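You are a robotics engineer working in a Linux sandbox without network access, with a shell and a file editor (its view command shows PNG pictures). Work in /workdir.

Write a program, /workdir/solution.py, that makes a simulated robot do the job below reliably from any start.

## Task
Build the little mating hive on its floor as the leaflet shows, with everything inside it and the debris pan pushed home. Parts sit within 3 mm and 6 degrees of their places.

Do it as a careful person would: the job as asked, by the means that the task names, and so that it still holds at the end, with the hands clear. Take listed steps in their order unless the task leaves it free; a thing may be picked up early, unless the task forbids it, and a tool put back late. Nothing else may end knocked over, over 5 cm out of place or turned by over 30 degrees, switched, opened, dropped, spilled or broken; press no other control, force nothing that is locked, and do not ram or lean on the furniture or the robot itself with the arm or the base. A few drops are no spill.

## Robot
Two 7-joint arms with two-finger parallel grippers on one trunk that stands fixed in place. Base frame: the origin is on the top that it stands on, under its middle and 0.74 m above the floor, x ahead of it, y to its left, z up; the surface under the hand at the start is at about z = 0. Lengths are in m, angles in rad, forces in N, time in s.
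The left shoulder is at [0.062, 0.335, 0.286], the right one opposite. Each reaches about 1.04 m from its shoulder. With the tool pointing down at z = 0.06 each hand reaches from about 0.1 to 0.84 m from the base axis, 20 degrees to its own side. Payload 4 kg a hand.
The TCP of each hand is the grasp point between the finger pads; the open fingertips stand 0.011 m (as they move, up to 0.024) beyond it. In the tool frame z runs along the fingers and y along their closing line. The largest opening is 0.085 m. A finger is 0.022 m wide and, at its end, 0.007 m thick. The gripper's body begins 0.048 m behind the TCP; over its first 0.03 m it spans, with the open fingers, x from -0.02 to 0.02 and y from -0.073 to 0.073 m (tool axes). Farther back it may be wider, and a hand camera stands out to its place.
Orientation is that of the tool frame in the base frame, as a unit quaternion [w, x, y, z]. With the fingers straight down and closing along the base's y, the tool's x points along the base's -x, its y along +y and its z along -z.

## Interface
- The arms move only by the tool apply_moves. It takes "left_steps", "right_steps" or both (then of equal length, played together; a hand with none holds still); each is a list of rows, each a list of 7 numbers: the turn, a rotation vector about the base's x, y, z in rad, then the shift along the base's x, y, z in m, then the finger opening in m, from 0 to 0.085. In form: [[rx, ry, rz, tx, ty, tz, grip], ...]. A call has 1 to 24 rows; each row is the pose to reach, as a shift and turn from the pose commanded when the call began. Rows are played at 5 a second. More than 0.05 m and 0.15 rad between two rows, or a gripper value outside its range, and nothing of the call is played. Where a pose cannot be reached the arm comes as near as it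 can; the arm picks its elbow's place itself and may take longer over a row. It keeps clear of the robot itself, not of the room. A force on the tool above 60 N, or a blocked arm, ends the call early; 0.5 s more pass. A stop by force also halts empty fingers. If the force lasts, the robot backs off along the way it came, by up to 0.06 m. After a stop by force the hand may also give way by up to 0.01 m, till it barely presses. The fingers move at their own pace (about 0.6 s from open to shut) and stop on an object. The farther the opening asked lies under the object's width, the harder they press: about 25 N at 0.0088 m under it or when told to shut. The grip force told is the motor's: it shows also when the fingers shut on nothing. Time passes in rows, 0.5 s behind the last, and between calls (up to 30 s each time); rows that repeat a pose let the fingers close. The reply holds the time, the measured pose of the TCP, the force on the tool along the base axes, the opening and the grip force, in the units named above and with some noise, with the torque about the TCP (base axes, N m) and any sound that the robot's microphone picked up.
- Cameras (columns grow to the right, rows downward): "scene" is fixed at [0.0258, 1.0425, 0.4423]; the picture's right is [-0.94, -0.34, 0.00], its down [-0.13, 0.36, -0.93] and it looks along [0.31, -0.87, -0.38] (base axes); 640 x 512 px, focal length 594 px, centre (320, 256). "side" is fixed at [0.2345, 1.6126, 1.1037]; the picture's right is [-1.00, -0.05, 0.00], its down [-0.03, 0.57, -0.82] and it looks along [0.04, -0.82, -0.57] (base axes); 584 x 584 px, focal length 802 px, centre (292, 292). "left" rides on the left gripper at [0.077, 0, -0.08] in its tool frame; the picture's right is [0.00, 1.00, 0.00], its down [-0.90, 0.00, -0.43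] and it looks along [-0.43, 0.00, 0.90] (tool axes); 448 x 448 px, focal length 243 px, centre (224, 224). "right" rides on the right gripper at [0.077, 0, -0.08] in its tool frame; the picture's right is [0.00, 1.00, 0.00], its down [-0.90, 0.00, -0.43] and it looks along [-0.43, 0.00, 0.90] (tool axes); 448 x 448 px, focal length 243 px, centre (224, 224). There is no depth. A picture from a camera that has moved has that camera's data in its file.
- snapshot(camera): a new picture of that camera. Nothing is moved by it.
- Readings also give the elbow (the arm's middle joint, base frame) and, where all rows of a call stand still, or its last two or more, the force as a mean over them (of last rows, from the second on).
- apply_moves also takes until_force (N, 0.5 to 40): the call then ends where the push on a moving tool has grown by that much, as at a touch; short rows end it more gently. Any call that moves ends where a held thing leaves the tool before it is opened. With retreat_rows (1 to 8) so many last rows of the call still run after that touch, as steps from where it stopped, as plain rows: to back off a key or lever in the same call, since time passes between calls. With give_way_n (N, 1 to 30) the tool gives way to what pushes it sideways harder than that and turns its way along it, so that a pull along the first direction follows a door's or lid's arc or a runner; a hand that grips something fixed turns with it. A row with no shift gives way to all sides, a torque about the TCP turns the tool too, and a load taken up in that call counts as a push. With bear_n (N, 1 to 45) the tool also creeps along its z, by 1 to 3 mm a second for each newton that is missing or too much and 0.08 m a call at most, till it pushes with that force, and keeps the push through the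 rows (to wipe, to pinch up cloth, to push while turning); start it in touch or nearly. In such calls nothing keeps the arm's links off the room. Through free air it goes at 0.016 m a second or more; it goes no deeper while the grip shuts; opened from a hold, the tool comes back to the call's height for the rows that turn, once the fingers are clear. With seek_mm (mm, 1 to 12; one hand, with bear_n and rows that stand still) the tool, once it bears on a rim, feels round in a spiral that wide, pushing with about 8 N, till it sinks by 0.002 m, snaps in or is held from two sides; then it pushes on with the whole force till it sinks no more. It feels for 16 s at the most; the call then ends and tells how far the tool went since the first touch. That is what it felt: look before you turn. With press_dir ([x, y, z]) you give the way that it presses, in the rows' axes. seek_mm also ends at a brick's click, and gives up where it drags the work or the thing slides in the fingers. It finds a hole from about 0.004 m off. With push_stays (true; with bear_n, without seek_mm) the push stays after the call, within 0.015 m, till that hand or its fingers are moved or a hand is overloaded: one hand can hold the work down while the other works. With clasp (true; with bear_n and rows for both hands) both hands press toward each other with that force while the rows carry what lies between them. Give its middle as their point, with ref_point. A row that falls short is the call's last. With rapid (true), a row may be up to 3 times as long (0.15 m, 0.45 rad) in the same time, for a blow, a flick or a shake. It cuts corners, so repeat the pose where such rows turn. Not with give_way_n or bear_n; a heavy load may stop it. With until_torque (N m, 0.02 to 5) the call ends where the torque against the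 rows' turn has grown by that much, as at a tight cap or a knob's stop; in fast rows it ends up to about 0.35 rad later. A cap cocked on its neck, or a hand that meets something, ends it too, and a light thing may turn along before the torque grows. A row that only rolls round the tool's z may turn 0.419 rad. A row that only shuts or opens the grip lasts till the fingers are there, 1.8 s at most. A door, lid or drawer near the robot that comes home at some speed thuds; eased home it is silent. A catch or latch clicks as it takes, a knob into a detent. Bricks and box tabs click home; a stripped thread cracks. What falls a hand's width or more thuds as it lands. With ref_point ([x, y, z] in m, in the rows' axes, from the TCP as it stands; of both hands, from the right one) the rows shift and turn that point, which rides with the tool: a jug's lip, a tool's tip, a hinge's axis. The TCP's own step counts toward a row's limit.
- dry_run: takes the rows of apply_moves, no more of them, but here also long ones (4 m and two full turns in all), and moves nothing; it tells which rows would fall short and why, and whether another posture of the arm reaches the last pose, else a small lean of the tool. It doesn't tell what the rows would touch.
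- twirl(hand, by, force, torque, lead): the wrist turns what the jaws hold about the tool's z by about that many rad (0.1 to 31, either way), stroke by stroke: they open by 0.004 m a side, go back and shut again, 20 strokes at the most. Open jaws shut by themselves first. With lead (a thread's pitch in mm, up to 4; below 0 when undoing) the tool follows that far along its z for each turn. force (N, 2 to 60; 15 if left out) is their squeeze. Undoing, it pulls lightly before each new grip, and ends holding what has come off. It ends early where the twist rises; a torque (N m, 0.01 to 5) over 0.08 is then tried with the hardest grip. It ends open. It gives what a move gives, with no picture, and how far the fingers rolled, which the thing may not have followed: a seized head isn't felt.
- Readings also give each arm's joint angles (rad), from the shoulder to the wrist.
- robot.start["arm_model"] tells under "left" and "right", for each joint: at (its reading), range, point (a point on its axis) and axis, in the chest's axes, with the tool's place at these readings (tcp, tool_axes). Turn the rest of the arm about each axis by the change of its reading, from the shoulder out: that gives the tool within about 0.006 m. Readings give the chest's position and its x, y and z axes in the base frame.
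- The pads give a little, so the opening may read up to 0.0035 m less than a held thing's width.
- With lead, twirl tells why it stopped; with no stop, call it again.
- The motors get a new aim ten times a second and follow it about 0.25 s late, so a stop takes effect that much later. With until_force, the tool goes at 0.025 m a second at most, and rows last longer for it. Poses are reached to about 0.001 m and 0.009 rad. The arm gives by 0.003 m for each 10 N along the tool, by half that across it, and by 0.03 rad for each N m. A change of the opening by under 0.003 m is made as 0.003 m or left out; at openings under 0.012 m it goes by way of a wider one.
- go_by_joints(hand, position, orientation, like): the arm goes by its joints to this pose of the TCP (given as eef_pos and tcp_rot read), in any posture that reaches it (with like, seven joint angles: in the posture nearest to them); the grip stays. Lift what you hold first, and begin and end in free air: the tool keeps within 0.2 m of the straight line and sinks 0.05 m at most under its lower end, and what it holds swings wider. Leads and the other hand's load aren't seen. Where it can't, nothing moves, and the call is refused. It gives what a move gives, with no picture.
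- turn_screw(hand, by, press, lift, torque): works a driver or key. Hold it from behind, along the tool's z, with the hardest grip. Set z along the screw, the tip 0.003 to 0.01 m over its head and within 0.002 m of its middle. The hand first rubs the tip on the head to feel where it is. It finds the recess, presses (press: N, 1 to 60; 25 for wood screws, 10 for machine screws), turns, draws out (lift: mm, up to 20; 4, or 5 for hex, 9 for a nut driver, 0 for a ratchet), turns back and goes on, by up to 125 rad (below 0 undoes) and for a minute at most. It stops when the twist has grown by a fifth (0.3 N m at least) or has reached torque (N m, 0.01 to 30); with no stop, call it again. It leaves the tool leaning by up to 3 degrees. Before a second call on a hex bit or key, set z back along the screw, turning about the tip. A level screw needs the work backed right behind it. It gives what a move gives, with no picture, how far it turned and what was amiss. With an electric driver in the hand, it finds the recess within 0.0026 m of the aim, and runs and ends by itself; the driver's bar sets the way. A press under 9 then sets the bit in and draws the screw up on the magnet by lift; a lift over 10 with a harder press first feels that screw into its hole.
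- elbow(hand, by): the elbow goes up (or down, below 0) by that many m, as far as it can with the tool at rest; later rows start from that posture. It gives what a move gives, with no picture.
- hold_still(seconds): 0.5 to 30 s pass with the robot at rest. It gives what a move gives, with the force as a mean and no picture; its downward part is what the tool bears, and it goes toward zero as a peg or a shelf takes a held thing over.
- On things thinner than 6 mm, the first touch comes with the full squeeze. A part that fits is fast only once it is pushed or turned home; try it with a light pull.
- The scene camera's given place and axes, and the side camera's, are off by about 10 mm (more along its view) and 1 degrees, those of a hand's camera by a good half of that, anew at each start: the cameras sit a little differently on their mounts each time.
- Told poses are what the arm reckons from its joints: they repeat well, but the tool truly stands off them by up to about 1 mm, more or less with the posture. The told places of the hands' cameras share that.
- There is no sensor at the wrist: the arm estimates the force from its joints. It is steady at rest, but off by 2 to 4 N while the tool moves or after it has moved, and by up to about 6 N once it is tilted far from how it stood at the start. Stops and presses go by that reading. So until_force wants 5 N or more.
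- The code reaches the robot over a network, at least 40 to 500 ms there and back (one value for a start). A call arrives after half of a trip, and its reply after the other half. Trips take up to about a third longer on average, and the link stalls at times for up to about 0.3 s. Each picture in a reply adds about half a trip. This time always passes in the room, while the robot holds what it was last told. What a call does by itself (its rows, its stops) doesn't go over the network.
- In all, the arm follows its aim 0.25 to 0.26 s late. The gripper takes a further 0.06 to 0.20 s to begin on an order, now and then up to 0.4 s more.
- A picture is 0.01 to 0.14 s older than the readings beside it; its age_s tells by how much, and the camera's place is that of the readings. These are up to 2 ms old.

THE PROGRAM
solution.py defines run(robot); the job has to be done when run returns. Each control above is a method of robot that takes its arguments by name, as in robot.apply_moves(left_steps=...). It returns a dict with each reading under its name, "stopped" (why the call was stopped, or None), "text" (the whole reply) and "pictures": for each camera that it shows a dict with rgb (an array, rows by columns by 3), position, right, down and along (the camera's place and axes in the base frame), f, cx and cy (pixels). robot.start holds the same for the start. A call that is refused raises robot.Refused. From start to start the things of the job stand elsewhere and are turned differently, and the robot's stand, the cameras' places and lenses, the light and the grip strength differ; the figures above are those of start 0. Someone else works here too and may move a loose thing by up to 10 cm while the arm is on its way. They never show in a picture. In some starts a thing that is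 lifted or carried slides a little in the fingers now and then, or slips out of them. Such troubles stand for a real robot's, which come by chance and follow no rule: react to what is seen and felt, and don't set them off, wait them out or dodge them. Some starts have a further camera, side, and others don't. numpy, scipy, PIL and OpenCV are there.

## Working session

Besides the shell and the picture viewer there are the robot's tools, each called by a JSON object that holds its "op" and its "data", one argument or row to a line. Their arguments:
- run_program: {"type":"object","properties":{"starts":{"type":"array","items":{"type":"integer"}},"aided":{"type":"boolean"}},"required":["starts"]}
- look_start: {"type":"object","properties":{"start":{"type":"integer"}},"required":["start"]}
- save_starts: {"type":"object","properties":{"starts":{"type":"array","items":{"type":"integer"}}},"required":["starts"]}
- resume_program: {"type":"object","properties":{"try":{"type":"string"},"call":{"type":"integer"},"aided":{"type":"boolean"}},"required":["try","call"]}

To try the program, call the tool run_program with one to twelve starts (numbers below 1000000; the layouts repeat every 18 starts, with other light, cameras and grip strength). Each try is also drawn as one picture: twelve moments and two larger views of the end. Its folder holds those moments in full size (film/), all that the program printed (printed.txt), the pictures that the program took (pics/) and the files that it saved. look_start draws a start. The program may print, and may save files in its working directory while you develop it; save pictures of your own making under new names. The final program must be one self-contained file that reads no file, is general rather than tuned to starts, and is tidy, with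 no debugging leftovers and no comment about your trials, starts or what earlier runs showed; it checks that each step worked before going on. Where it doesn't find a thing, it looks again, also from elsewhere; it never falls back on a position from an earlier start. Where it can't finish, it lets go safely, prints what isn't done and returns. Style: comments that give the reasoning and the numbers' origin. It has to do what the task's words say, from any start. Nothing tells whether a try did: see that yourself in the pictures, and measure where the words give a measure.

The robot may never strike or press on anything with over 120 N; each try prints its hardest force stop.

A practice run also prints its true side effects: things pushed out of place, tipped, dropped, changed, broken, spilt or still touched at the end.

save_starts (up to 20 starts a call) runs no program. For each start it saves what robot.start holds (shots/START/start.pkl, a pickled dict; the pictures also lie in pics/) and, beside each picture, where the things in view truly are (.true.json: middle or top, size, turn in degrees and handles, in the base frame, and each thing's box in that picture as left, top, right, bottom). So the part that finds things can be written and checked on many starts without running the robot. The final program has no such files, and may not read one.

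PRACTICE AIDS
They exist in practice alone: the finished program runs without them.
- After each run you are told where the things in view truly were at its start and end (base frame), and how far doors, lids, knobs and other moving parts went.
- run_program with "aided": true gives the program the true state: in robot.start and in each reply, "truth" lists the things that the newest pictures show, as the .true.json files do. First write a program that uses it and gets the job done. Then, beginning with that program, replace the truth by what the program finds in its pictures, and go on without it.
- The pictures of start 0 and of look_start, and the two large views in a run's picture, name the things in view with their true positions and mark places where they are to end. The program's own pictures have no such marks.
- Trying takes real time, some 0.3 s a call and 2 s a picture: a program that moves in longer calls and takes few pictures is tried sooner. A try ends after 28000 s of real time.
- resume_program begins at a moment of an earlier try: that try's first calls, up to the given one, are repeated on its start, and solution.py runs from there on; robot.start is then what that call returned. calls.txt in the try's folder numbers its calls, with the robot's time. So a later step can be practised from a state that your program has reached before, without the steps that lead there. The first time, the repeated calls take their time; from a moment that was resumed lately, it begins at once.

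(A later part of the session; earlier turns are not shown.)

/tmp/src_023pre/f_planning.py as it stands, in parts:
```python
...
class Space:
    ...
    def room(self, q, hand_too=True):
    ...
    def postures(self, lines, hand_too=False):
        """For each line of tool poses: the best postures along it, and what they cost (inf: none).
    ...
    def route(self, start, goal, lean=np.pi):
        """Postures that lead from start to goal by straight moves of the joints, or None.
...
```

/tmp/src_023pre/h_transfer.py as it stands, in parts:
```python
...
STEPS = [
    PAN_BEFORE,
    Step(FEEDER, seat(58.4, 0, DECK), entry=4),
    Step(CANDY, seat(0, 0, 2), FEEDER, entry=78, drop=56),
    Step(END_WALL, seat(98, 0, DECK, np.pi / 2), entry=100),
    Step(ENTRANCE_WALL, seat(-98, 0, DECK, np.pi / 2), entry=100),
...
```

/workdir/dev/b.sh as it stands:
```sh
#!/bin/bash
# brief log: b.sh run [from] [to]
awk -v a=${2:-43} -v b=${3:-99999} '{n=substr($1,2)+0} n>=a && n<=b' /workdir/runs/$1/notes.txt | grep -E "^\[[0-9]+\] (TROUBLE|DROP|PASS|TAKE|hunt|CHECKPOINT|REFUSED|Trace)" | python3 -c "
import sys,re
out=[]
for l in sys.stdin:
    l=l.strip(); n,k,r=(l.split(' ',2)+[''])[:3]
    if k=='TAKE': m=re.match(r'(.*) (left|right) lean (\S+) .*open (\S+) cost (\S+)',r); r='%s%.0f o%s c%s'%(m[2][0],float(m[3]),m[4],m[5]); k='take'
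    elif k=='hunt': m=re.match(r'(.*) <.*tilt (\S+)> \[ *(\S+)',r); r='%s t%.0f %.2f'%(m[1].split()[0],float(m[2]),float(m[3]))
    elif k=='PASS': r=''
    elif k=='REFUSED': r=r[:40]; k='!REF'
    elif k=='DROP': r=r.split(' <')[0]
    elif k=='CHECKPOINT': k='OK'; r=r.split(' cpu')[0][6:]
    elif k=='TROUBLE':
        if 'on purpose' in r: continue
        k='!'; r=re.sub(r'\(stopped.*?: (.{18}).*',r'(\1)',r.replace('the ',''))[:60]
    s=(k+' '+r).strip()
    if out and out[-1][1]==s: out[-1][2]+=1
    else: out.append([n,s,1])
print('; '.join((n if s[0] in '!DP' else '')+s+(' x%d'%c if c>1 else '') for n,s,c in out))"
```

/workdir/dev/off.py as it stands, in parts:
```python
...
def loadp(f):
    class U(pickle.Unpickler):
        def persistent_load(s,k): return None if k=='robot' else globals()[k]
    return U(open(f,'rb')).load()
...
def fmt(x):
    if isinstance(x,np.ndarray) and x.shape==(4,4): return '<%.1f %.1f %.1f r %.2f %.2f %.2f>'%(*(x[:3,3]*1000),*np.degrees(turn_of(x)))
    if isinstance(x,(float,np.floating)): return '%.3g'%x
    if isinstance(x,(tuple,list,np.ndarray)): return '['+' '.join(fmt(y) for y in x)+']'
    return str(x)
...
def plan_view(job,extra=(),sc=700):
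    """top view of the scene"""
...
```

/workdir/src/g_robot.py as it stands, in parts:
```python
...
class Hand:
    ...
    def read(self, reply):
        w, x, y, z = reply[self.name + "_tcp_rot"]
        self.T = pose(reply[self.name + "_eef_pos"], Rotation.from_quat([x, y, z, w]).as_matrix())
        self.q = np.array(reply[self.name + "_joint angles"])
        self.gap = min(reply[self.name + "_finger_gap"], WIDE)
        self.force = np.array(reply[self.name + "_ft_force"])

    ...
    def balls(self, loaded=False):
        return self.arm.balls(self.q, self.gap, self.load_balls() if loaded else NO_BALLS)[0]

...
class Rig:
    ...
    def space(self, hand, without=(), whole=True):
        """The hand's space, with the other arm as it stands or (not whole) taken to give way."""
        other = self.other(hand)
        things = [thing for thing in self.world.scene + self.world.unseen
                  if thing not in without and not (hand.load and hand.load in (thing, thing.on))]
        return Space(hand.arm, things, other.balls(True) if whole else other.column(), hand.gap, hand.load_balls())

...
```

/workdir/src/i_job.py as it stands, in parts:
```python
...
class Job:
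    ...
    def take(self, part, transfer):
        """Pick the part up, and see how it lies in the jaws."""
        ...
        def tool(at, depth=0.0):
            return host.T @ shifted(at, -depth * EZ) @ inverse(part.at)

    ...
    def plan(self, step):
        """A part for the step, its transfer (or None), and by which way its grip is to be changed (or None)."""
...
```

```bash
cd /workdir; for s in 8 11 15 16; do echo "== $s"; cat runs/023_start$s/printed.txt | tail -5; tail -3 runs/023_start$s/notes.txt; done; dmesg 2>/dev/null | tail -5; cat /sys/fs/cgroup/memory.events 2>/dev/null; cat /sys/fs/cgroup/memory.max /sys/fs/cgroup/memory.peak; for s in 3 4 7 10 12 14; do echo "== $s"; dev/b.sh 023_start$s; tail -1 runs/023_start$s/notes.txt; done; df -h /workdir | tail -1
```

```text
== 8
[29] confirm room <328.0 171.9 -0.2 yaw 100.22 tilt 0.06> Support(score=np.float64(0.10488173898565709), edges=np.float64(0.10488173898565709), colours=np.float64(0.6003165328189486), length=np.int64(2112))
[29] confirm room <110.1 62.6 -0.2 yaw 178.67 tilt 0.13> Support(score=np.float64(0.18067954217498916), edges=np.float64(0.18067954217498916), colours=np.float64(0.5844697274530076), length=np.int64(1448))
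[29] confirm floor <243.6 -341.6 -0.1 yaw -158.29 tilt 0.10> Support(score=np.float64(0.7116439774180984), edges=np.float64(0.7116439774180984), colours=np.float64(0.9826941376841946), length=np.int64(18992))
== 11
[0] cwd /workdir/runs/023_start11 layout 11
[28] confirm room <493.9 -190.2 1.5 yaw -89.12 tilt 0.25> Support(score=np.float64(0.3337205647016512), edges=np.float64(0.3337205647016512), colours=np.float64(0.8311004223739931), length=np.int64(1988))
[28] confirm floor <440.4 300.6 0.0 yaw 99.04 tilt 0.12> Support(score=np.float64(0.6232987948419084), edges=np.float64(0.6232987948419084), colours=np.float64(0.9738379054331565), length=np.int64(20862))
== 15
[28] confirm room <193.6 71.8 0.3 yaw -177.34 tilt 0.09> Support(score=np.float64(0.18902983236646553), edges=np.float64(0.18902983236646553), colours=np.float64(0.5611472480519749), length=np.int64(1522))
[28] confirm room <354.1 3.4 -0.4 yaw 0.03 tilt 0.09> Support(score=np.float64(0.1800805912478208), edges=np.float64(0.1800805912478208), colours=np.float64(0.6715238258508184), length=np.int64(2270))
[28] confirm floor <184.0 -19.4 0.2 yaw -73.04 tilt 0.37> Support(score=np.float64(0.6855697343974598), edges=np.float64(0.6855697343974598), colours=np.float64(0.945597327322242), length=np.int64(16546))
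== 16
[28] confirm room <525.7 196.6 0.4 yaw 90.26 tilt 0.10> Support(score=np.float64(0.3952647795357446), edges=np.float64(0.3952647795357446), colours=np.float64(0.7761678284453845), length=np.int64(2072))
[28] confirm room <319.6 -327.6 -0.2 yaw -95.97 tilt 0.04> Support(score=np.float64(0.12051052192341685), edges=np.float64(0.12051052192341685), colours=np.float64(0.69741664713931), length=np.int64(1428))
[28] confirm floor <387.1 -209.3 -0.1 yaw 15.05 tilt 0.10> Support(score=np.float64(0.6478973521897547), edges=np.float64(0.6478973521897547), colours=np.float64(0.9837173590379341), length=np.int64(18004))
== 3
[54]! floor didn't come up; take l0 o40 c0.146; take l0 o40 c0.0361; OK debris pan; take r24 o69 c1.66; OK feeder; take r0 o56 c0.588; OK candy; take r12 o32 c2.45; OK end wall; take l12 o32 c0.412; OK entrance wall; take r0 o32 c0.568; OK side wall; take l12 o32 c0.53; OK side wall; take r24 o30 c4.89; [445]! excluder didn't come up; take r60 o30 c16.7; [472]PASS; [499]!REF go_by_joints it found no way there; noth x2; OK excluder; take r48 o74 c8.66; [534]! no free route for right arm; take l48 o74 c8.69; [535]! no free route for left arm; take l48 o74 c9.01; [537]!REF go_by_joints it found no way there; noth x3; OK entrance block; take r0 o42 c3.17; OK frame; take r0 o32 c2.18; OK frame; take r12 o42 c2.66; OK frame; take r0 o38 c0.176; OK crown board; take r60 o45.6 c12.3; [787]! no free route for right arm; take r60 o45.6 c12.9; [789]! no free route for right arm; take r60 o45.6 c13.3; [790]! no free route for right arm; take r60 o45.6 c13.8; [810]!REF go_by_joints it found no way there; noth; OK queen cell; take l48 o84 c6.25; OK roof
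[899] CHECKPOINT after roof cpu 566 wall 2854
== 4
OK; take r0 o40 c0.157; take l0 o40 c0.0384; [126]! debris pan isn't where it was let go; hunt debris t0 0.71 x2; take l0 o40 c0.0318; [167]! debris pan slid in jaws; take r0 o40 c0.0407; [177]! debris pan has moved; take l0 o40 c0.334; take l0 o40 c0.339; [243]! debris pan missed its slot; take l0 o40 c0.339; OK debris pan; take l0 o69 c0.0892; OK feeder; take r0 o56 c1.2; OK candy; take l12 o32 c1.32; OK end wall; take l12 o32 c0.439; OK entrance wall; take l12 o32 c0.846; OK side wall; take l12 o32 c0.717; OK side wall; take r12 o30 c0.941; OK excluder; take l48 o74 c5.78; take r12 o74 c2.1; OK entrance block; take r0 o42 c2.08; OK frame; take r0 o42 c1.21; OK frame; take r0 o42 c1.39; OK frame; take l36 o38 c5; OK crown board; take l0 o45.6 c0.062; OK queen cell; take l0 o38 c0.895; OK roof
[1000] CHECKPOINT after roof cpu 405 wall 3010
== 7
OK; take l0 o49 c0.0646; take l0 o40 c0.121; take l0 o40 c0.0492; OK debris pan; take l0 o69 c0.131; OK feeder; take r0 o56 c1.24; [207]! candy didn't come up; [213]!REF go_by_joints it found no way there; noth x7; hunt candy t90 0.81; hunt candy t90 0.77; take r96 o85 c2.15; take l36 o85 c8.91; [282]! candy isn't where it was; hunt candy t90 0.79; hunt candy t90 0.69; take l96 o85 c1.45; take l36 o85 c9.32; [333]! candy isn't where it was; hunt candy t90 0.75; hunt candy t90 0.78; take r96 o85 c1.46; take l36 o85 c9.81; OK candy; take l0 o32 c0.871; OK end wall; take l0 o32 c0.0825; OK entrance wall; take l0 o32 c0.0834; OK side wall; take l0 o32 c0.11; OK side wall; take r0 o30 c0.0892; [623]! excluder didn't come up; take l0 o30 c0.518; OK excluder; take l60 o85 c11; take l12 o74 c2.02; OK entrance block; take r0 o42 c2.33; OK frame; take r0 o42 c1.16; OK frame; take r0 o42 c1.69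; OK frame; take r36 o38 c3.45; OK crown board; take l48 o45.6 c5.36; [957]!REF go_by_joints it found no way there; noth; OK queen cell; take l0 o38 c0.121; OK roof
[1042] CHECKPOINT after roof cpu 851 wall 3352
== 10
take r0 o40 c0.0436; OK debris pan; take r0 o69 c0.126; OK feeder; take r0 o56 c3.2; OK candy; take r0 o32 c1.18; [253]! end wall sits 4.4 mm and 0 degrees off its place; OK end wall; take r0 o32 c1.41; [264]! no free route for right arm; take r12 o32 c1.72; [267]! no free route for right arm; take r12 o32 c2.15; [270]! no free route for right arm; take r12 o32 c2.45; [271]! no free route for right arm; take r0 o32 c2.79; [274]! no free route for right arm; take r12 o32 c3.16; [275]! no free route for right arm; take l24 o32 c3.4; OK entrance wall; take r0 o32 c0.254; OK side wall; take r12 o32 c0.434; OK side wall; take r24 o30 c2.12; OK excluder; take l12 o74 c1.73; [465]! no free route for left arm; take l12 o74 c2.04; [466]! no free route for left arm; take l12 o74 c2.34; [467]! no free route for left arm; take r12 o74 c2.42; OK entrance block; take l0 o42 c2.21; [506]! no free route for left arm; take l0 o42 c2.81; [507]! no free route for left arm; take l0 o42 c2.83; [508]! no free route for left arm; take l0 o42 c3.22; [509]! no free route for left arm; take l0 o42 c3.43; [510]! no free route for left arm; take l0 o42 c3.55; [511]! no free route for left arm; take l0 o42 c3.96; [513]! no free route for left arm; take l0 o42 c4.03; [515]! no free route for left arm; take l0 o42 c4.31; [516]! no free route for left arm; take l0 o42 c4.46; [517]! no free route for left arm; take l0 o42 c4.7; [519]! no free route for left arm; take l0 o42 c4.72; [521]! no free route for left arm; take l0 o42 c5.05; [522]! no free route for left arm; take l0 o42 c5.06; [523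]! no free route for left arm; Traceback (most recent call last):

== 12
take l12 o40 c2.46; [82]! debris pan has moved; take l12 o40 c2.27; take r0 o40 c0.0415; OK debris pan; take l0 o69 c0.613; OK feeder; take l0 o56 c0.638; OK candy; take l12 o32 c2.15; OK end wall; take l12 o32 c1.28; OK entrance wall; take l12 o32 c1.07; [375]! way for side wall has to be planned anew; OK side wall; take l12 o32 c1.35; OK side wall; take l0 o30 c0.177; OK excluder; take l12 o74 c1.79; OK entrance block; take l0 o42 c2.07; [558]! left arm was stopped on its way (held thing left to); hunt frame t88 0.84; hunt frame t88 0.82; take r90 o32 c13.6; [597]PASS; OK frame; take l0 o42 c1.29; OK frame; take l0 o42 c1.28; OK frame; take l0 o38 c0.219; OK crown board; take l0 o45.6 c0.186; OK queen cell; take r0 o38 c0.131; OK roof
[887] CHECKPOINT after roof cpu 282 wall 2378
== 14
OK; take l0 o40 c0.0926; take l0 o40 c0.0475; OK debris pan; take r36 o69 c4.61; take r0 o69 c0.107; OK feeder; take r0 o56 c0.621; OK candy; take r0 o32 c1.12; OK end wall; take r12 o32 c0.393; OK entrance wall; take r0 o32 c0.12; OK side wall; take r0 o32 c0.119; OK side wall; take r0 o30 c0.25; OK excluder; take l24 o74 c3.5; [492]!REF go_by_joints it found no way there; noth; OK entrance block; take r0 o42 c2.11; OK frame; take r0 o42 c1.21; OK frame; take r0 o42 c1.22; OK frame; take l0 o38 c0.213; OK crown board; take r12 o45.6 c0.488; OK queen cell; take r0 o38 c0.481; OK roof
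[823] CHECKPOINT after roof cpu 250 wall 2228
/dev/vda        252G  4.4G   77G   6% /cat: /sys/fs/cgroup/memory.max: No such file or directory
cat: /sys/fs/cgroup/memory.peak: No such file or directory
```

```bash
cd /workdir; cat src/b_arm.py; cat src/d_vision.py
```

```text
# ----------------------------------------------------------------------------
# The arms.  All functions work on stacks of postures at once.
# ----------------------------------------------------------------------------
def spins(axis, angles):
    """Rotation matrices about one axis, by Rodrigues' formula."""
    K = np.cross(np.eye(3), axis)
    angles = np.asarray(angles, float)[..., None, None]
    return np.eye(3) + np.sin(angles) * K + (1 - np.cos(angles)) * (K @ K)


def euler_zyz(R, flipped):
    """The angles of Rz Ry Rz = R: the set with the small first turn, or the other."""
    angles = np.stack([np.arctan2(R[:, 1, 2], R[:, 0, 2]), np.arccos(np.clip(R[:, 2, 2], -1, 1)),
                       np.arctan2(R[:, 2, 1], -R[:, 2, 0])], 1)
    other = wrap(angles * [1, -1, 1] + [np.pi, 0, np.pi])
    return np.where(flipped(angles)[:, None], other, angles)


class Arm:
    """The kinematics of one arm, from the model that the robot tells."""

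    def __init__(self, start, hand):
        model = start["arm_model"][hand]
        chest = pose(start["chest position"], np.array(start["chest axes"]).T)
        points = carry(chest, np.array(model["point"]))
        axes = unit(np.array(model["axis"]) @ chest[:3, :3].T)
        tool = chest @ pose(model["tcp"], Rotation.from_matrix(np.array(model["tool_axes"]).T).as_matrix())
        # Turn every joint back to zero, where the arm stands straight up.
        for j in reversed(range(7)):
            R = turn(-model["at"][j] * axes[j])
            back = pose(points[j] - R @ points[j], R)
            points[j + 1:], axes[j + 1:], tool = carry(back, points[j + 1:]), axes[j + 1:] @ R.T, back @ tool
        self.points, self.axes, self.straight = points, axes, tool
        self.signs = np.sign(axes.sum(1))
        self.low, self.high = np.array(model["range"]).T
        self.shoulder = np.array([*points[0, :2], points[1, 2]])
        self.upper, self.fore, self.wrist = np.diff([*points[[1, 3, 5], 2], tool[2, 3]])
        # Column, upper arm, forearm and wrist, each with the link that carries it; the
        # joints between them are thicker.  The flange lies 0.15 m behind the TCP.
        shoulder, elbow, wrist = (np.array([points[j - 1, 0], points[j - 1, 1] / 2 + points[j + 1, 1] / 2, points[j, 2]]) for j in (1, 3, 5))
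        limbs = [(0, chain([*points[0, :2], 0.02], shoulder, 0.050)), (0, chain(shoulder, shoulder, 0.062)),
                 (1, chain(shoulder, elbow, 0.051)[1:-1]), (2, chain(elbow, elbow, 0.062)),
                 (3, chain(elbow, wrist, 0.047)[1:-1]), (4, chain(wrist, wrist, 0.052)),
                 (5, chain(wrist, carry(tool, -0.16 * EZ), 0.042)[1:])]
        self.limbs = np.vstack([balls for _, balls in limbs])
        self.carriers = np.concatenate([[link] * len(balls) for link, balls in limbs])

    def links(self, q):
        """The motions of the seven links from the straight arm, and the tool's pose."""
        q = np.atleast_2d(q)
        out = np.zeros((len(q), 8, 4, 4))
        out[..., 3, 3] = 1
        for j in range(7):
            out[:, j, :3, :3] = R = spins(self.axes[j], q[:, j])
            out[:, j, :3, 3] = self.points[j] - R @ self.points[j]
            if j:
                out[:, j] = out[:, j - 1] @ out[:, j]
        out[:, 7] = out[:, 6] @ self.straight
        return out

    def tool(self, q):
        return self.links(q)[0, 7]

    def balls(self, q, gap, load=np.zeros((0, 4))):
        """For each posture the balls of the arm, then of the hand, then of its load."""
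        links = self.links(q)
        hand = np.vstack([open_hand(gap), load])
        limbs = np.einsum("nbij,bj->nbi", links[:, self.carriers, :3], np.c_[self.limbs[:, :3], np.ones(len(self.limbs))])
        centres = np.concatenate([limbs, hand[:, :3] @ links[:, 7, :3, :3].swapaxes(1, 2) + links[:, 7, None, :3, 3]], 1)
        return np.dstack([centres, np.tile(np.r_[self.limbs[:, 3], hand[:, 3]], (len(links), 1))])

    def settle(self, q, goals, rounds=6):
        """The postures near q that reach the goals (damped Newton steps), and which do."""
        q = np.array(q, float)
        for step in range(rounds + 1):
            links = self.links(q)
            tools = links[:, 7]
            miss = np.c_[goals[:, :3, 3] - tools[:, :3, 3],
                         0.3 * Rotation.from_matrix(goals[:, :3, :3] @ tools[:, :3, :3].swapaxes(-1, -2)).as_rotvec()]
            size = np.linalg.norm(miss, axis=1)
            if step == rounds or size.max() < 1e-5:
                return q, size < 2e-4
            axes = np.einsum("njab,jb->nja", links[:, :7, :3, :3], self.axes)
            points = np.einsum("njab,jb->nja", links[:, :7, :3, :3], self.points) + links[:, :7, :3, 3]
            J = np.concatenate([np.cross(axes, tools[:, None, :3, 3] - points), 0.3 * axes], 2)
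            q += np.clip(J @ np.linalg.solve(J.swapaxes(-1, -2) @ J + 2e-5 * np.eye(6), miss[..., None]), -0.3, 0.3)[..., 0]

    def solve(self, goals, swivel, flip=False):
        """Postures for the goals with the elbow swung sideways from upright by swivel."""
        goals = np.asarray(goals).reshape(-1, 4, 4)
        swivel = np.broadcast_to(swivel, len(goals))[:, None]
        reach = goals[:, :3, 3] - self.wrist * goals[:, :3, 2] - self.shoulder
        span = np.linalg.norm(reach, axis=1, keepdims=True)
        cosine = (span ** 2 - self.upper ** 2 - self.fore ** 2) / (2 * self.upper * self.fore)
        bend = np.arccos(np.clip(cosine, -0.99, 0.9999))
        lift = np.arctan2(self.fore * np.sin(bend), self.upper + self.fore * np.cos(bend))
        along = reach / span
        side = unit(np.cross(EZ, along) + 1e-9)
        out = np.cos(swivel) * np.cross(along, side) + np.sin(swivel) * side
        upper, hinge = np.cos(lift) * along + np.sin(lift) * out, np.cross(out, along)
        R = np.stack([np.cross(hinge, upper), hinge, upper], 2)
        shoulder = euler_zyz(R, lambda a: abs(a[:, 2]) > np.pi / 2)
        rest = (R @ spins(EY, bend[:, 0])).swapaxes(-1, -2) @ goals[:, :3, :3] @ self.straight[:3, :3].T
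        wrist = euler_zyz(rest, lambda a: (abs(a[:, 0]) > np.pi / 2) != flip)
        q = np.c_[shoulder, bend, wrist] * self.signs
        good = (abs(cosine[:, 0]) < 1) & (self.slack(q) > -0.1)
        if good.any():
            q[good], good[good] = self.settle(q[good], goals[good])
        return q, good & (self.slack(q) > 0.02)

    def slack(self, q):
        """How far the nearest joint is from its stop."""
        return np.minimum(q - self.low, self.high - q).min(-1)



# ----------------------------------------------------------------------------
# Pictures.  Only the hands' cameras are used: they come close, and their
# poses are known from the joints.
# ----------------------------------------------------------------------------
# The camera in the tool frame, as the robot's description gives it.
MOUNT = pose((0.0767, 0, -0.0803), turn(EY * -0.4445) @ turn(EZ * np.pi / 2))
# Within one picture the told camera pose is good to about 2 mrad and 0.8 mm; the
# mount as a whole may be off by 10 mrad and 6 mm.
VIEW_SCATTER = np.repeat([0.002, 0.8 * MM], 3)
MOUNT_SCATTER = np.repeat([0.010, 6 * MM], 3)


# A shade is (log red/green, log blue/green, log green) less the table's, which takes
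# out each camera's cast and exposure.  A colour runs from its lit to its shaded look.
SHADES = {WOOD: [(-0.05, -0.14, 0.65), (0.17, -0.52, -0.9)], GREEN: [(-0.42, 0.06, 0.5), (-0.42, -0.22, -1.0)],
          BLUE: [(-0.47, 0.52, 0.45), (-0.48, 0.42, -1.3)], YELLOW: [(-0.07, -0.38, 0.75), (0.10, -0.85, -0.9)],
          RED: [(0.38, 0.21, 0.1), (1.20, 0.05, -1.4)], ORANGE: [(0.28, -0.25, 0.3), (0.75, -1.10, -1.4)],
          CREAM: [(-0.18, 0.09, 0.9), (-0.09, 0.0, -0.2)], GREY: [(-0.21, 0.23, 0.9), (-0.18, 0.18, -1.1)],
          BROWN: [(0.04, -0.09, 0.3), (0.16, -0.34, -1.2)], PAPER: [(-0.20, 0.14, 0.9), (-0.19, 0.12, 0.3)],
          VENEER: [(-0.02, 0.02, 0.2), (0.03, -0.04, -0.9)]}
SHADE_SPREAD = np.array([0.07, 0.09, 0.5])


class Camera:
    """What is learnt about one camera: the error of its mount, and the table's tint in it."""

    def __init__(self):
        self.error = np.zeros(6)
        self.doubt = 8 * MM
        self.table = np.array([0.25, -0.30, 4.5])

    def learn_table(self, views):
        """Take the table's shade as the median of what lies at its height ahead of the robot."""
        ground = np.mgrid[0.1:0.55:0.01, -0.35:0.35:0.01, 0:1].reshape(3, -1).T
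        shades = []
        for view in views:
            points = carry(inverse(view.T), ground)
            shades.append(look_up(view.shades, view.pixels(points[view.open_to(points)])))
        self.table = np.median(np.vstack(shades), 0)


def look_up(image, pixels, smooth=False):
    """The image's values at an array of pixel places; zero outside."""
    pixels = np.asarray(pixels, np.float32)
    if pixels.size == 0:
        return np.zeros(pixels.shape[:-1] + image.shape[2:], image.dtype)
    how = cv2.INTER_CUBIC if smooth else cv2.INTER_LINEAR
    rows = pixels.reshape(-1, pixels.shape[-2], 2)
    # OpenCV takes maps of less than 32768 rows.
    values = [cv2.remap(image, rows[i:i + 30000], None, how) for i in range(0, len(rows), 30000)]
    return np.concatenate(values).reshape(pixels.shape[:-1] + image.shape[2:])


def distinct(across, along, faint):
    """How distinct an edge is (0 to 4), from the picture's slopes across and along it."""
    return ((across - 1.5 * along) / faint).clip(0, 4)


class View:
    """One picture with its camera's pose, and how far away the robot's own body is in each pixel."""

    def __init__(self, picture, camera, balls):
        self.camera, self.slip = camera, np.zeros(6)
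        axes = np.array([picture["right"], picture["down"], picture["along"]]).T
        self.told = pose(picture["position"], Rotation.from_matrix(axes).as_matrix())
        # The told centre counts from the corner of the first pixel, not from its middle.
        self.f, self.centre = picture["f"], np.array([picture["cx"], picture["cy"]]) - 0.5
        self.rgb = picture["rgb"]
        soft = cv2.GaussianBlur(self.rgb.astype(np.float32), (0, 0), 0.6)
        self.slopes = cv2.Scharr(soft, -1, 1, 0) / 32, cv2.Scharr(soft, -1, 0, 1) / 32
        # A step counts as an edge from 3 % of the brightness, over the grain of 1.5 levels.
        self.faint = 0.03 * cv2.GaussianBlur(soft.mean(2), (0, 0), 1.5) + 1.5
        logs = np.log(soft + 3)
        self.shades = np.dstack([logs[..., 0] - logs[..., 1], logs[..., 2] - logs[..., 1], logs[..., 1]])
        self.balls, self.maps = balls, {}
        self.mask_robot()

    @property
    def T(self):
        return self.told @ nudge(self.camera.error + self.slip)

    def mask_robot(self):
        self.robot = np.full(self.faint.shape, 9, np.float32)
        centres = carry(inverse(self.T), self.balls[:, :3])
        around = np.linspace(0, 2 * np.pi, 16, endpoint=False)[:, None]
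        for i in np.argsort(-centres[:, 2]):
            centre, radius = centres[i], self.balls[i, 3] + self.camera.doubt
            if centre[2] > 0.5 * radius and centre @ centre > (1.3 * radius) ** 2:
                right = unit(np.cross(EY, centre))
                rim = centre + 1.05 * radius * (np.cos(around) * right + np.sin(around) * np.cross(unit(centre), right))
                outline = self.pixels(rim).clip(-5000, 5000).round().astype(np.int32)
                cv2.fillConvexPoly(self.robot, outline, centre[2] - self.balls[i, 3] / 2)

    def pixels(self, points):
        """Where points given in the camera's own axes lie in the picture."""
        return points[..., :2] / np.maximum(points[..., 2:], 1e-3) * self.f + self.centre

    def open_to(self, points):
        """Which points (camera axes) are in the picture and not behind the robot."""
        pixels = self.pixels(points)
        inside = (abs(pixels - self.centre) < self.centre - 4).all(-1) & (points[..., 2] > 0.03)
        column, row = np.moveaxis(np.where(inside[..., None], pixels + 0.5, 0).astype(int), -1, 0)
        return inside & (self.robot[row, column] > points[..., 2])

    def visible(self, points, scene):
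        """Which points (camera axes) nothing hides."""
        clear = self.open_to(points)
        for thing in scene:
            if clear.any():
                local = inverse(thing.T) @ self.T
                clear[clear] = thing.shape.hits(local[:3, 3], points[clear] @ local[:3, :3].T) > 0.9995
        return clear

    def worth(self, things):
        """How much of the things is in the picture, and how large."""
        points = carry(inverse(self.T), np.vstack([carry(t.T, t.shape.skin[::40, :3]) for t in things]))
        return (self.open_to(points) / np.linalg.norm(points, axis=1)).mean()

    def likeness(self, colour):
        """How like the colour each pixel is, from 0 to 1."""
        if colour not in self.maps:
            lit, shaded = np.array(SHADES[colour]) / SHADE_SPREAD
            offset, line = ((self.shades - self.camera.table) / SHADE_SPREAD - lit).astype(np.float32), np.float32(shaded - lit)
            share = (offset @ line / (line @ line)).clip(0, 1.3)
            # Colours scatter more in the shade, and the more the darker their weakest channel is.
            slack = 1 + 0.7 * share + {RED: 1, ORANGE: 1, YELLOW: 0.5, BLUE: 0.5}.get(colour, 0) * (1 + 1.5 * share)
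            self.maps[colour] = 1 / (1 + (((offset - share[..., None] * line) ** 2).sum(2) / (3 * slack ** 2)) ** 3)
        return self.maps[colour]

    def depths(self, scene):
        """How far off the robot or a known thing is in each pixel."""
        height, width = self.robot.shape
        grid = (np.mgrid[1.5:width:4, 1.5:height:4].T - self.centre) / self.f
        rays = np.c_[grid.reshape(-1, 2), np.ones(grid.size // 2)]
        nearest = np.full(len(rays), 9.0)
        for thing in scene:
            local = inverse(thing.T) @ self.T
            nearest = np.minimum(nearest, thing.shape.hits(local[:3, 3], rays @ local[:3, :3].T))
        nearest = cv2.erode(nearest.reshape(grid.shape[:2]).astype(np.float32), np.ones((3, 3)))
        return np.minimum(self.robot, cv2.resize(nearest, (width, height), interpolation=cv2.INTER_NEAREST))

    def edges_of(self, thing, scene):
        """Point, direction and number of the thing's edges as far as they show, in its own frame."""
        to_camera = inverse(self.T) @ thing.T
        edges = thing.shape.outlines(inverse(to_camera)[:3, 3])
        # Points closer together than two pixels tell nothing new.
        pixel = np.linalg.norm(carry(to_camera, thing.shape.middle)) / self.f
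        edges = edges[::max(1, int(2 * pixel / thing.shape.spacing))]
        edges = edges[self.visible(carry(to_camera, edges[:, :3]), scene)]
        return np.c_[edges[:, :3] + thing.shape.bevel * edges[:, 6:9], edges[:, 3:6], edges[:, 9]]

    def pictured(self, thing, edges):
        """The edge points in the camera's axes, the way across each in the picture, and whether it has a length there."""
< truncated lines 270-334 >
...ter, and with
    mounts each camera's too.  Edges are sought within each of the reaches (pixels) in turn.
    With locks, a view's pose for each (view, thing), they are first sought as seen from there.
    """
    cameras = list(dict.fromkeys(view.camera for view in views)) if mounts else []
    place = {unknown: 6 * i + np.arange(6) for i, unknown in enumerate([*free, *views, *cameras])}
    prior = np.concatenate([*free.values(), *[scatter] * len(views), *[MOUNT_SCATTER] * len(cameras)]) ** -2.0
    state = np.concatenate([np.zeros(6 * len(free)), *[v.slip for v in views], *[c.error for c in cameras]])
    for step, reach in enumerate(reaches):
        if step % 3 == 0:
            showing = {(view, thing): view.edges_of(thing, scene) for view in views for thing in using}
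        pivots = {mover: mover.pivot() for mover in free}
        H, g = np.diag(prior), -prior * state
        for (view, thing), edges in showing.items():
            locked = bool(locks) and step == 0
            if len(edges) < 4 or locked and (view, thing) not in locks:
                continue
            points, normals, usable = view.pictured(thing, edges)
            pixels = view.pixels(points)
            sought = view.pixels(carry(inverse(locks[view, thing]) @ thing.T, edges[:, :3])) if locked else pixels
            offsets, weights = view.nearest_edges(sought, normals, reach)
            # Neighbouring points err alike, so each counts as if it were good to a pixel only.
            weights = weights * usable / (1 + (offsets / (0.3 * reach)) ** 2)
            offsets += ((sought - pixels) * normals).sum(1)
            pull = np.c_[normals, -(normals * points[:, :2]).sum(1) / points[:, 2]] * view.f / points[:, 2:]
            blocks = {eye: -np.c_[np.cross(points, pull), pull] for eye in (view, view.camera) if eye in place}
            for mover in {thing, thing.on}.intersection(free):
                pivot = inverse(view.T) @ pivots[mover]
                blocks[mover] = np.c_[np.cross(points - pivot[:3, 3], pull) @ pivot[:3, :3], pull @ pivot[:3, :3]]
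            rows, index = np.column_stack([*blocks.values(), offsets]), np.concatenate([place[unknown] for unknown in blocks])
            # A whole edge may be off by 0.2 mm in the shape and 0.15 pixels in the picture,
            # which no number of points on it averages out.
            members = (np.unique(edges[:, 6])[:, None] == edges[:, 6]) * weights
            sums, variance = members @ rows, (0.2 * MM * view.f / points[:, 2].mean()) ** 2 + 0.15 ** 2
            products = (rows.T * weights) @ rows - (sums.T / (members.sum(1) + 1 / variance)) @ sums
            H[np.ix_(index, index)] += products[:-1, :-1]
            g[index] += products[:-1, -1]
        change = np.linalg.solve(H, g)
        state += change
        # What rides is moved first, while its carrier still stands where the pivots were taken.
        for mover in sorted(free, key=lambda m: m.on not in free):
            mover.T = pivots[mover] @ nudge(change[place[mover]]) @ inverse(pivots[mover]) @ mover.T
        for view in views:
            view.slip = state[place[view]].copy()
        for camera in cameras:
            camera.error = state[place[camera]].copy()


def family(thing, scene):
    """The thing and what rides on it."""
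    return [thing] + [other for other in scene if other.on is thing]


# How well pictures bear things out: the shares of their edges and of their colours that are
# there, a score made of both, and how many pixels of edge were in sight.  A true match has
# 0.6 to 0.85 of its edges there, one that is a few pixels off up to 0.55, a false one up to 0.4.
Support = collections.namedtuple("Support", "score edges colours length")
GOOD, FAIR = 0.68, 0.5


def missing(found, shape):
    """Whether pictures with a thing's place in sight speak against it.  In deep shade edges
    fade, but paint still tells itself from the wood all round."""
    painted = WOOD not in shape.colours
    return found.length > 60 and found.score < 0.3 and not (painted and found.colours > 0.65)


def support(views, scene, things):
    edge = colour = edge_count = colour_count = length = 0
    for view, thing in itertools.product(views, things):
        to_camera = inverse(view.T) @ thing.T
        # Near views show more, and count for more.
        weight = 1 / (carry(to_camera, thing.shape.middle) ** 2).sum()
        edges = view.edges_of(thing, scene)
        if len(edges):
            points, normals, usable = view.pictured(thing, edges)
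            offsets, strength = view.nearest_edges(view.pixels(points), normals, 1.5)
            edge += weight * (usable * (strength > 0) * np.exp(-offsets ** 2 / 2)).sum()
            edge_count, length = edge_count + weight * usable.sum(), length + 2 * usable.sum()
        skin = thing.shape.skin[thing.shape.skin[:, 6] != PLAIN][::3]
        points = carry(to_camera, skin[:, :3])
        facing = -(unit(points) * (skin[:, 3:6] @ to_camera[:3, :3].T)).sum(1)
        shown = facing > 0.2
        shown[shown] = view.visible(points[shown], scene)
        for kind in np.unique(skin[shown, 6]):
            these = shown & (skin[:, 6] == kind)
            colour += weight * look_up(view.likeness(int(kind)), view.pixels(points[these])) @ facing[these]
        colour_count += weight * facing[shown].sum()
    edges, colours = edge / max(edge_count, 1e-9), colour / max(colour_count, 1e-9)
    return Support(edges * min(1, 0.5 + colours), edges, colours, length)


@contextlib.contextmanager
def on_trial(views):
    """A fit that may be a wrong one mustn't leave its mark on the views."""
    slips = [view.slip for view in views]
    yield
    for view, view.slip in zip(views, slips):
        pass


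def likely_motions(views, scene, things, pivot, *spans):
    """The three motions that put the things' edges best on the pictures', out of a grid of them.

    The grid has turns about and shifts along the pivot's axes: a list of values for each.
    Round its ten highest peaks it is gone through again, three times as finely.
    """
    def scored(grid):
        rows = grid.reshape(-1, 6)
        motions = np.tile(np.eye(4), (len(rows), 1, 1))
        motions[:, :3, :3], motions[:, :3, 3] = Rotation.from_rotvec(rows[:, :3]).as_matrix(), rows[:, 3:]
        total, count = sum(view.agreement(things, scene, pivot @ motions @ inverse(pivot)) for view in views)
        # A few points may lie on edges by chance.
        return (total / (count + 30) * (count > 20)).reshape(grid.shape[:-1])

    grid = np.stack(np.meshgrid(*spans, indexing="ij"), -1)
    scores = scored(grid)
    peaks = (scores == ndimage.maximum_filter(scores, 3)) & (scores > 0)
    if not peaks.any():
        return []
    thirds = [np.arange(-2, 3) * (span[1] - span[0]) / 3 if np.ndim(span) else [0] for span in spans]
    grid = grid[peaks][np.argsort(-scores[peaks])[:10], None] + list(itertools.product(*thirds))
    scores = scored(grid)
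    return [pivot @ nudge(grid[i, scores[i].argmax()]) @ inverse(pivot) for i in np.argsort(-scores.max(1))[:3]]


def lock_on(view, scene, things):
    """The pose from which the view shows the things as they stand, or None.

    Edges lie only a few pixels apart, so a fit from one start may settle on the wrong ones.
    """
    best, best_pose, pixels = FAIR, None, np.arange(-12, 13, 1.5) / view.f
    for motion in likely_motions([view], scene, things, view.T, pixels, pixels, 0, 0, 0, 0):
        with on_trial([view]):
            view.slip = view.slip - np.r_[turn_of(inverse(view.T) @ motion @ view.T), 0, 0, 0]
            fit([view], scene, {}, things, (3, 2.5, 2, 2, 1.5, 1.5), scatter=MOUNT_SCATTER)
            found = support([view], scene, things)
            if found.score > best:
                best, best_pose = found.score, view.T
        if best > GOOD:
            break
    return best_pose


def careful_fit(views, scene, free, groups, mounts=False):
    """Fit things after locking each view on to each group of them; tells the views that locked on to the first."""
    poses = {(view, i): lock_on(view, scene, group) for view in views for i, group in enumerate(groups)}
    locks = {(view, thing): T for (view, i), T in poses.items() if T is not None for thing in groups[i]}
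    fit(views, scene, free, sum(groups, []), (2, 2.5, 2, 1.5, 1.5, 1.5), mounts, locks=locks)
    return [view for view in views if poses[view, 0] is not None]


# ----------------------------------------------------------------------------
# Searching.  The pictures are laid onto level planes at the heights of a thing's
# upper faces, and its pattern of colours and edges is slid and turned over them.
# ----------------------------------------------------------------------------
EDGE = -1


def pattern(things, cell):
    """Rows of x, y, height, colour (or EDGE), direction and weight, for the things seen from
    above.  Their faces and edges count for them, their colour just beyond counts against."""
    def uncovered(points, slack):
        eye = 50 * EZ
        return np.min([t.shape.hits(carry(inverse(t.T), eye), (points - eye) @ t.T[:3, :3]) for t in things], 0) > 1 + slack

    rows = []
    for thing in things:
        skin, edges = thing.shape.skin, thing.shape.edges
        skin = skin[(skin[:, 3:6] @ thing.T[2, :3] > 0.45) & (skin[:, 6] != PLAIN)]
        rows.append(np.c_[carry(thing.T, skin[:, :3]), skin[:, 6], np.zeros(len(skin))])
        along = edges[:, 3:6] @ thing.T[:3, :3].T
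        level = abs(along[:, 2]) < 0.3
        # Edges on the ground are hidden from half of all sides.
        edges = np.c_[carry(thing.T, edges[:, :3]), np.full(len(edges), EDGE), np.arctan2(along[:, 1], along[:, 0])][level]
        rows.append(edges[edges[:, 2] > thing.middle()[2] * (thing.shape.half[2] > 7 * MM and thing.shape is not FLOOR)- MM])
    rows = np.vstack(rows)
    rows = rows[uncovered(rows[:, :3], -1e-5)]
    # Heights within a cell of one another share a plane, and the six fullest planes are kept.
    heights, groups, dice = [], [], np.random.default_rng(0)
    while len(rows) and len(heights) < 6:
        counts = (abs(rows[::7, None, 2] - rows[:, 2]) < 0.6 * cell).sum(1)
        on_plane = abs(rows[:, 2] - rows[::7, 2][counts.argmax()]) < 0.6 * cell
        heights.append(np.median(rows[on_plane, 2]))
        rows[on_plane, 2] = heights[-1]
        groups += [rows[on_plane & (rows[:, 3] == kind)] for kind in np.unique(rows[on_plane, 3])]
        rows = rows[abs(rows[:, 2] - heights[-1]) > max(0.6 * cell, np.ptp(rows[:, 2]) * (cell > 10 * MM) / 8)]
    faces, lines, beyond = [], [], []
    for group in groups:
        count = 2 + int(2 * math.sqrt(len(group)))
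        (lines if group[0, 3] == EDGE else faces).append(dice.permutation(group)[:count])
        if group[0, 3] != EDGE:
            around = dice.uniform(0, 2 * np.pi, 600)
            outside = dice.choice(group, 600)
            outside[:, :2] += 3 * cell * np.c_[np.cos(around), np.sin(around)]
            clear = np.min([t.shape.distance(carry(inverse(t.T), outside[:, :3])) for t in things], 0) > 1.5 * cell
            beyond.append(outside[clear & uncovered(outside[:, :3], 1)][:count])
    return np.vstack([np.c_[rows, np.full(len(rows), weight / max(len(rows), 1))]
                      for rows, weight in zip(map(np.vstack, (faces, lines, beyond)), (0.5, 1.0, -0.3))])


def plane_evidence(views, scene, grid, wanted):
    """For each wanted (height, colour or EDGE): what the views show over the grid at that height.

    An edge is a complex number of twice its direction, so that edges which agree add up.
    """
    sums = {key: [0, 0.1] for key in wanted}
    for view in views:
        depths, from_base = view.depths(scene), inverse(view.T)
        level = (grid @ from_base[:3, :2].T + from_base[:3, 3]).astype(np.float32)
        for height in {key[0] for key in wanted}:
            points = level + np.float32(height * from_base[:3, 2])
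            pixels = view.pixels(points).astype(np.float32)
            shown = (points[..., 2] > 0.03) & (look_up(depths, pixels) > points[..., 2] + 0.003)
            weight = cv2.erode(np.float32(shown), None) / np.einsum("ijk,ijk->ij", points, points)
            for key in (key for key in wanted if key[0] == height and weight.any()):
                if key[1] == EDGE:
                    shades = look_up(view.shades, pixels)
                    x, y = cv2.Sobel(shades, -1, 0, 1), cv2.Sobel(shades, -1, 1, 0)
                    xx, yy, xy = (np.einsum("ijk,ijk->ij", a, b) for a, b in ((x, x), (y, y), (x, y)))
                    # A step of 12 % (four times that, after Sobel) counts half.
                    value = (yy - xx - 2j * xy) / (xx + yy + 0.5 ** 2)
                else:
                    value = look_up(view.likeness(int(key[1])), pixels)
                sums[key] = sums[key][0] + weight * value, sums[key][1] + weight
    means = {key: total / weight + np.zeros(grid.shape[:2]) for key, (total, weight) in sums.items()}
    return {key: [cv2.GaussianBlur(np.float32(part), (0, 0), 0.7) for part in (mean.real, mean.imag)] for key, mean in means.items()}


def likely_places(views, scene, things, within, count):
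    """The planar motions that bring the things to where the views show them best.

    within(points) tells which places on the table may be tried.
    """
    cell = np.clip(max(t.shape.radius for t in things) / 24, 2.5 * MM, 15 * MM)
    rows = pattern(things, cell)
    rim = int(np.linalg.norm(rows[:, :2], axis=1).max() / cell) + 2
    coarse = np.mgrid[-0.6:1.3:0.02, -1.2:1.2:0.02].reshape(2, -1).T
    coarse = coarse[within(coarse)]
    if len(coarse) == 0:
        return []
    low, high = coarse.min(0) - 0.02 - rim * cell, coarse.max(0) + 0.02 + rim * cell
    grid = np.mgrid[low[0]:high[0]:cell, low[1]:high[1]:cell].transpose(1, 2, 0)
    planes = plane_evidence(views, scene, grid, {tuple(key) for key in rows[:, 2:4]})
    inner = grid[rim:-rim, rim:-rim]
    best, best_yaw = np.zeros((2, *inner.shape[:2]), np.float32)
    for yaw in 2 * np.pi * steps(2 * np.pi * rim, 2):
        total = np.zeros_like(best)
        cells = (rows[:, :2] @ turn(EZ * yaw)[:2, :2].T / cell).round().astype(int) + rim
        for (i, j), (height, kind, direction, weight) in zip(cells.tolist(), rows[:, 2:].tolist()):
            shares = (math.cos(2 * (direction + yaw)), math.sin(2 * (direction + yaw))) if kind == EDGE else (1,)
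            for plane, share in zip(planes[height, kind], shares):
                cv2.scaleAdd(plane[i:i + len(best), j:j + best.shape[1]], weight * share, total, total)
        best_yaw[total > best] = yaw
        best = np.maximum(best, total)
    best *= within(inner.reshape(-1, 2)).reshape(best.shape)
    peaks = np.argwhere((best == ndimage.maximum_filter(best, 7)) & (best > 0.12))
    peaks = sorted(map(tuple, peaks), key=lambda p: -best[p])[:count]
    return [flat(*inner[p], float(best_yaw[p])) for p in peaks if best[p] > 0.7 * best[peaks[0]]]
```

```bash
cd /workdir; cat > /tmp/r.py <<'E'
exec(open('/workdir/dev/off.py').read())
job=loadp('/workdir/runs/023_start10/fail.pkl'); rig=job.rig
for h in rig.hands: print(h.name,h.q,fmt(h.T),h.gap,rig.space(h).room(h.q[None]),rig.space(h,whole=False).room(h.q[None]))
step=STEPS[9]; part,tr,st=job.plan(step); h=tr.hand; goal=tr.take.postures[0]
print(h.name,goal,fmt(h.arm.tool(goal)),rig.space(h).room(goal[None]),rig.space(h,whole=False).room(goal[None]))
t=time.time(); print(rig.space(h).route(h.q,goal),time.time()-t); print(rig.space(h,whole=False).route(h.q,goal))
cv2.imwrite('/tmp/s.png',plan_view(job,h.arm.balls(goal,.04)[0],sc=500))
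E
python3 /tmp/r.py; awk '{n=substr($1,2)+0} n>=495' runs/023_start10/notes.txt | head -30
```

```text
left [ 2.66   1.021 -0.077  2.192  0.803  1.401  2.306] <40.2 89.2 141.9 r 112.06 22.14 82.59> 0.0418 [0.0319] [0.0319]
right [ 0.216 -0.234  0.     0.956  0.002  1.7   -0.682] <366.3 -261.4 698.1 r -149.78 35.51 -52.12> 0.0619 [0.042] [0.042]
left [ 1.3063  0.7728  0.0001  0.8509 -0.0041  1.5124 -1.3965] <217.0 -258.8 260.8 r 179.45 8.11 -0.24> [0.042] [0.042]
None 4.666375637054443
None
[495]    home_in 0.594 [ 3.4195  5.1412 -5.1393]
[496]    home_in 0.439 [ 0.504  -2.0506  3.7785]
[496] lined up 0 <-111.3 -0.1 33.7 yaw -179.78 tilt 0.12>
[497] stopped apply_moves stopped in row 10 (right hand): the force on the tool changed by as much as was asked; the commanded pose now lies on the row's line, as far along as the tool got
[499] measure entrance block <-111.5 -0.5 27.5 yaw -179.77 tilt 0.79> in hand [ 0.0229  0.0516 -0.5897] base [ 0.2808 -0.2547 -0.007 ] [ 0.5254  0.5254  0.7388 86.    ] [  0.5952   0.5952   0.9755 430.    ] [np.float64(0.53)]
[499] entered True 2.37 [ 2.7 -1.2  3.1]
[504] measure entrance block <-110.9 -1.0 27.6 yaw -179.77 tilt 0.20> in hand [ 0.6023 -0.4816  1.5697] base [0.1452 0.8348 0.0341] [  0.7266   0.7266   0.7733 146.    ] [   0.6778    0.6778    0.9035 2652.    ] [np.float64(0.73)]
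[504] CHECK entrance block 1.85 0.308 [  0.7266   0.7266   0.7733 146.    ]
[504] CHECKPOINT after entrance block cpu 405 wall 1851
[504] TAKE frame left lean 0 [  0.       0.     102.8595] [1. 0. 0.] open 42 cost 2.21
[506] TROUBLE no free route for the left arm
[506] TAKE frame left lean 0 [  0.       0.     102.8595] [1. 0. 0.] open 42 cost 2.81
[507] TROUBLE no free route for the left arm
[507] TAKE frame left lean 0 [  0.      25.     102.8595] [1. 0. 0.] open 42 cost 2.83
[508] TROUBLE no free route for the left arm
[508] TAKE frame left lean 0 [  0.      25.     102.8595] [-1. -0. -0.] open 42 cost 3.22
[509] TROUBLE no free route for the left arm
[509] TAKE frame left lean 0 [  0.      25.     102.8595] [1. 0. 0.] open 42 cost 3.43
[510] TROUBLE no free route for the left arm
[510] TAKE frame left lean 0 [  0.     -25.     102.8595] [1. 0. 0.] open 42 cost 3.55
[511] TROUBLE no free route for the left arm
[511] TAKE frame left lean 0 [  0.       0.     102.8595] [-1. -0. -0.] open 42 cost 3.96
[513] TROUBLE no free route for the left arm
[513] TAKE frame left lean 0 [  0.      25.     102.8595] [1. 0. 0.] open 42 cost 4.03
[515] TROUBLE no free route for the left arm
[515] TAKE frame left lean 0 [  0.       0.     102.8595] [1. 0. 0.] open 42 cost 4.31
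[516] TROUBLE no free route for the left arm
[516] TAKE frame left lean 0 [  0.      25.     102.8595] [1. 0. 0.] open 42 cost 4.46
[517] TROUBLE no free route for the left arm
[517] TAKE frame left lean 0 [  0.       0.     102.8595] [1. 0. 0.] open 42 cost 4.7
```

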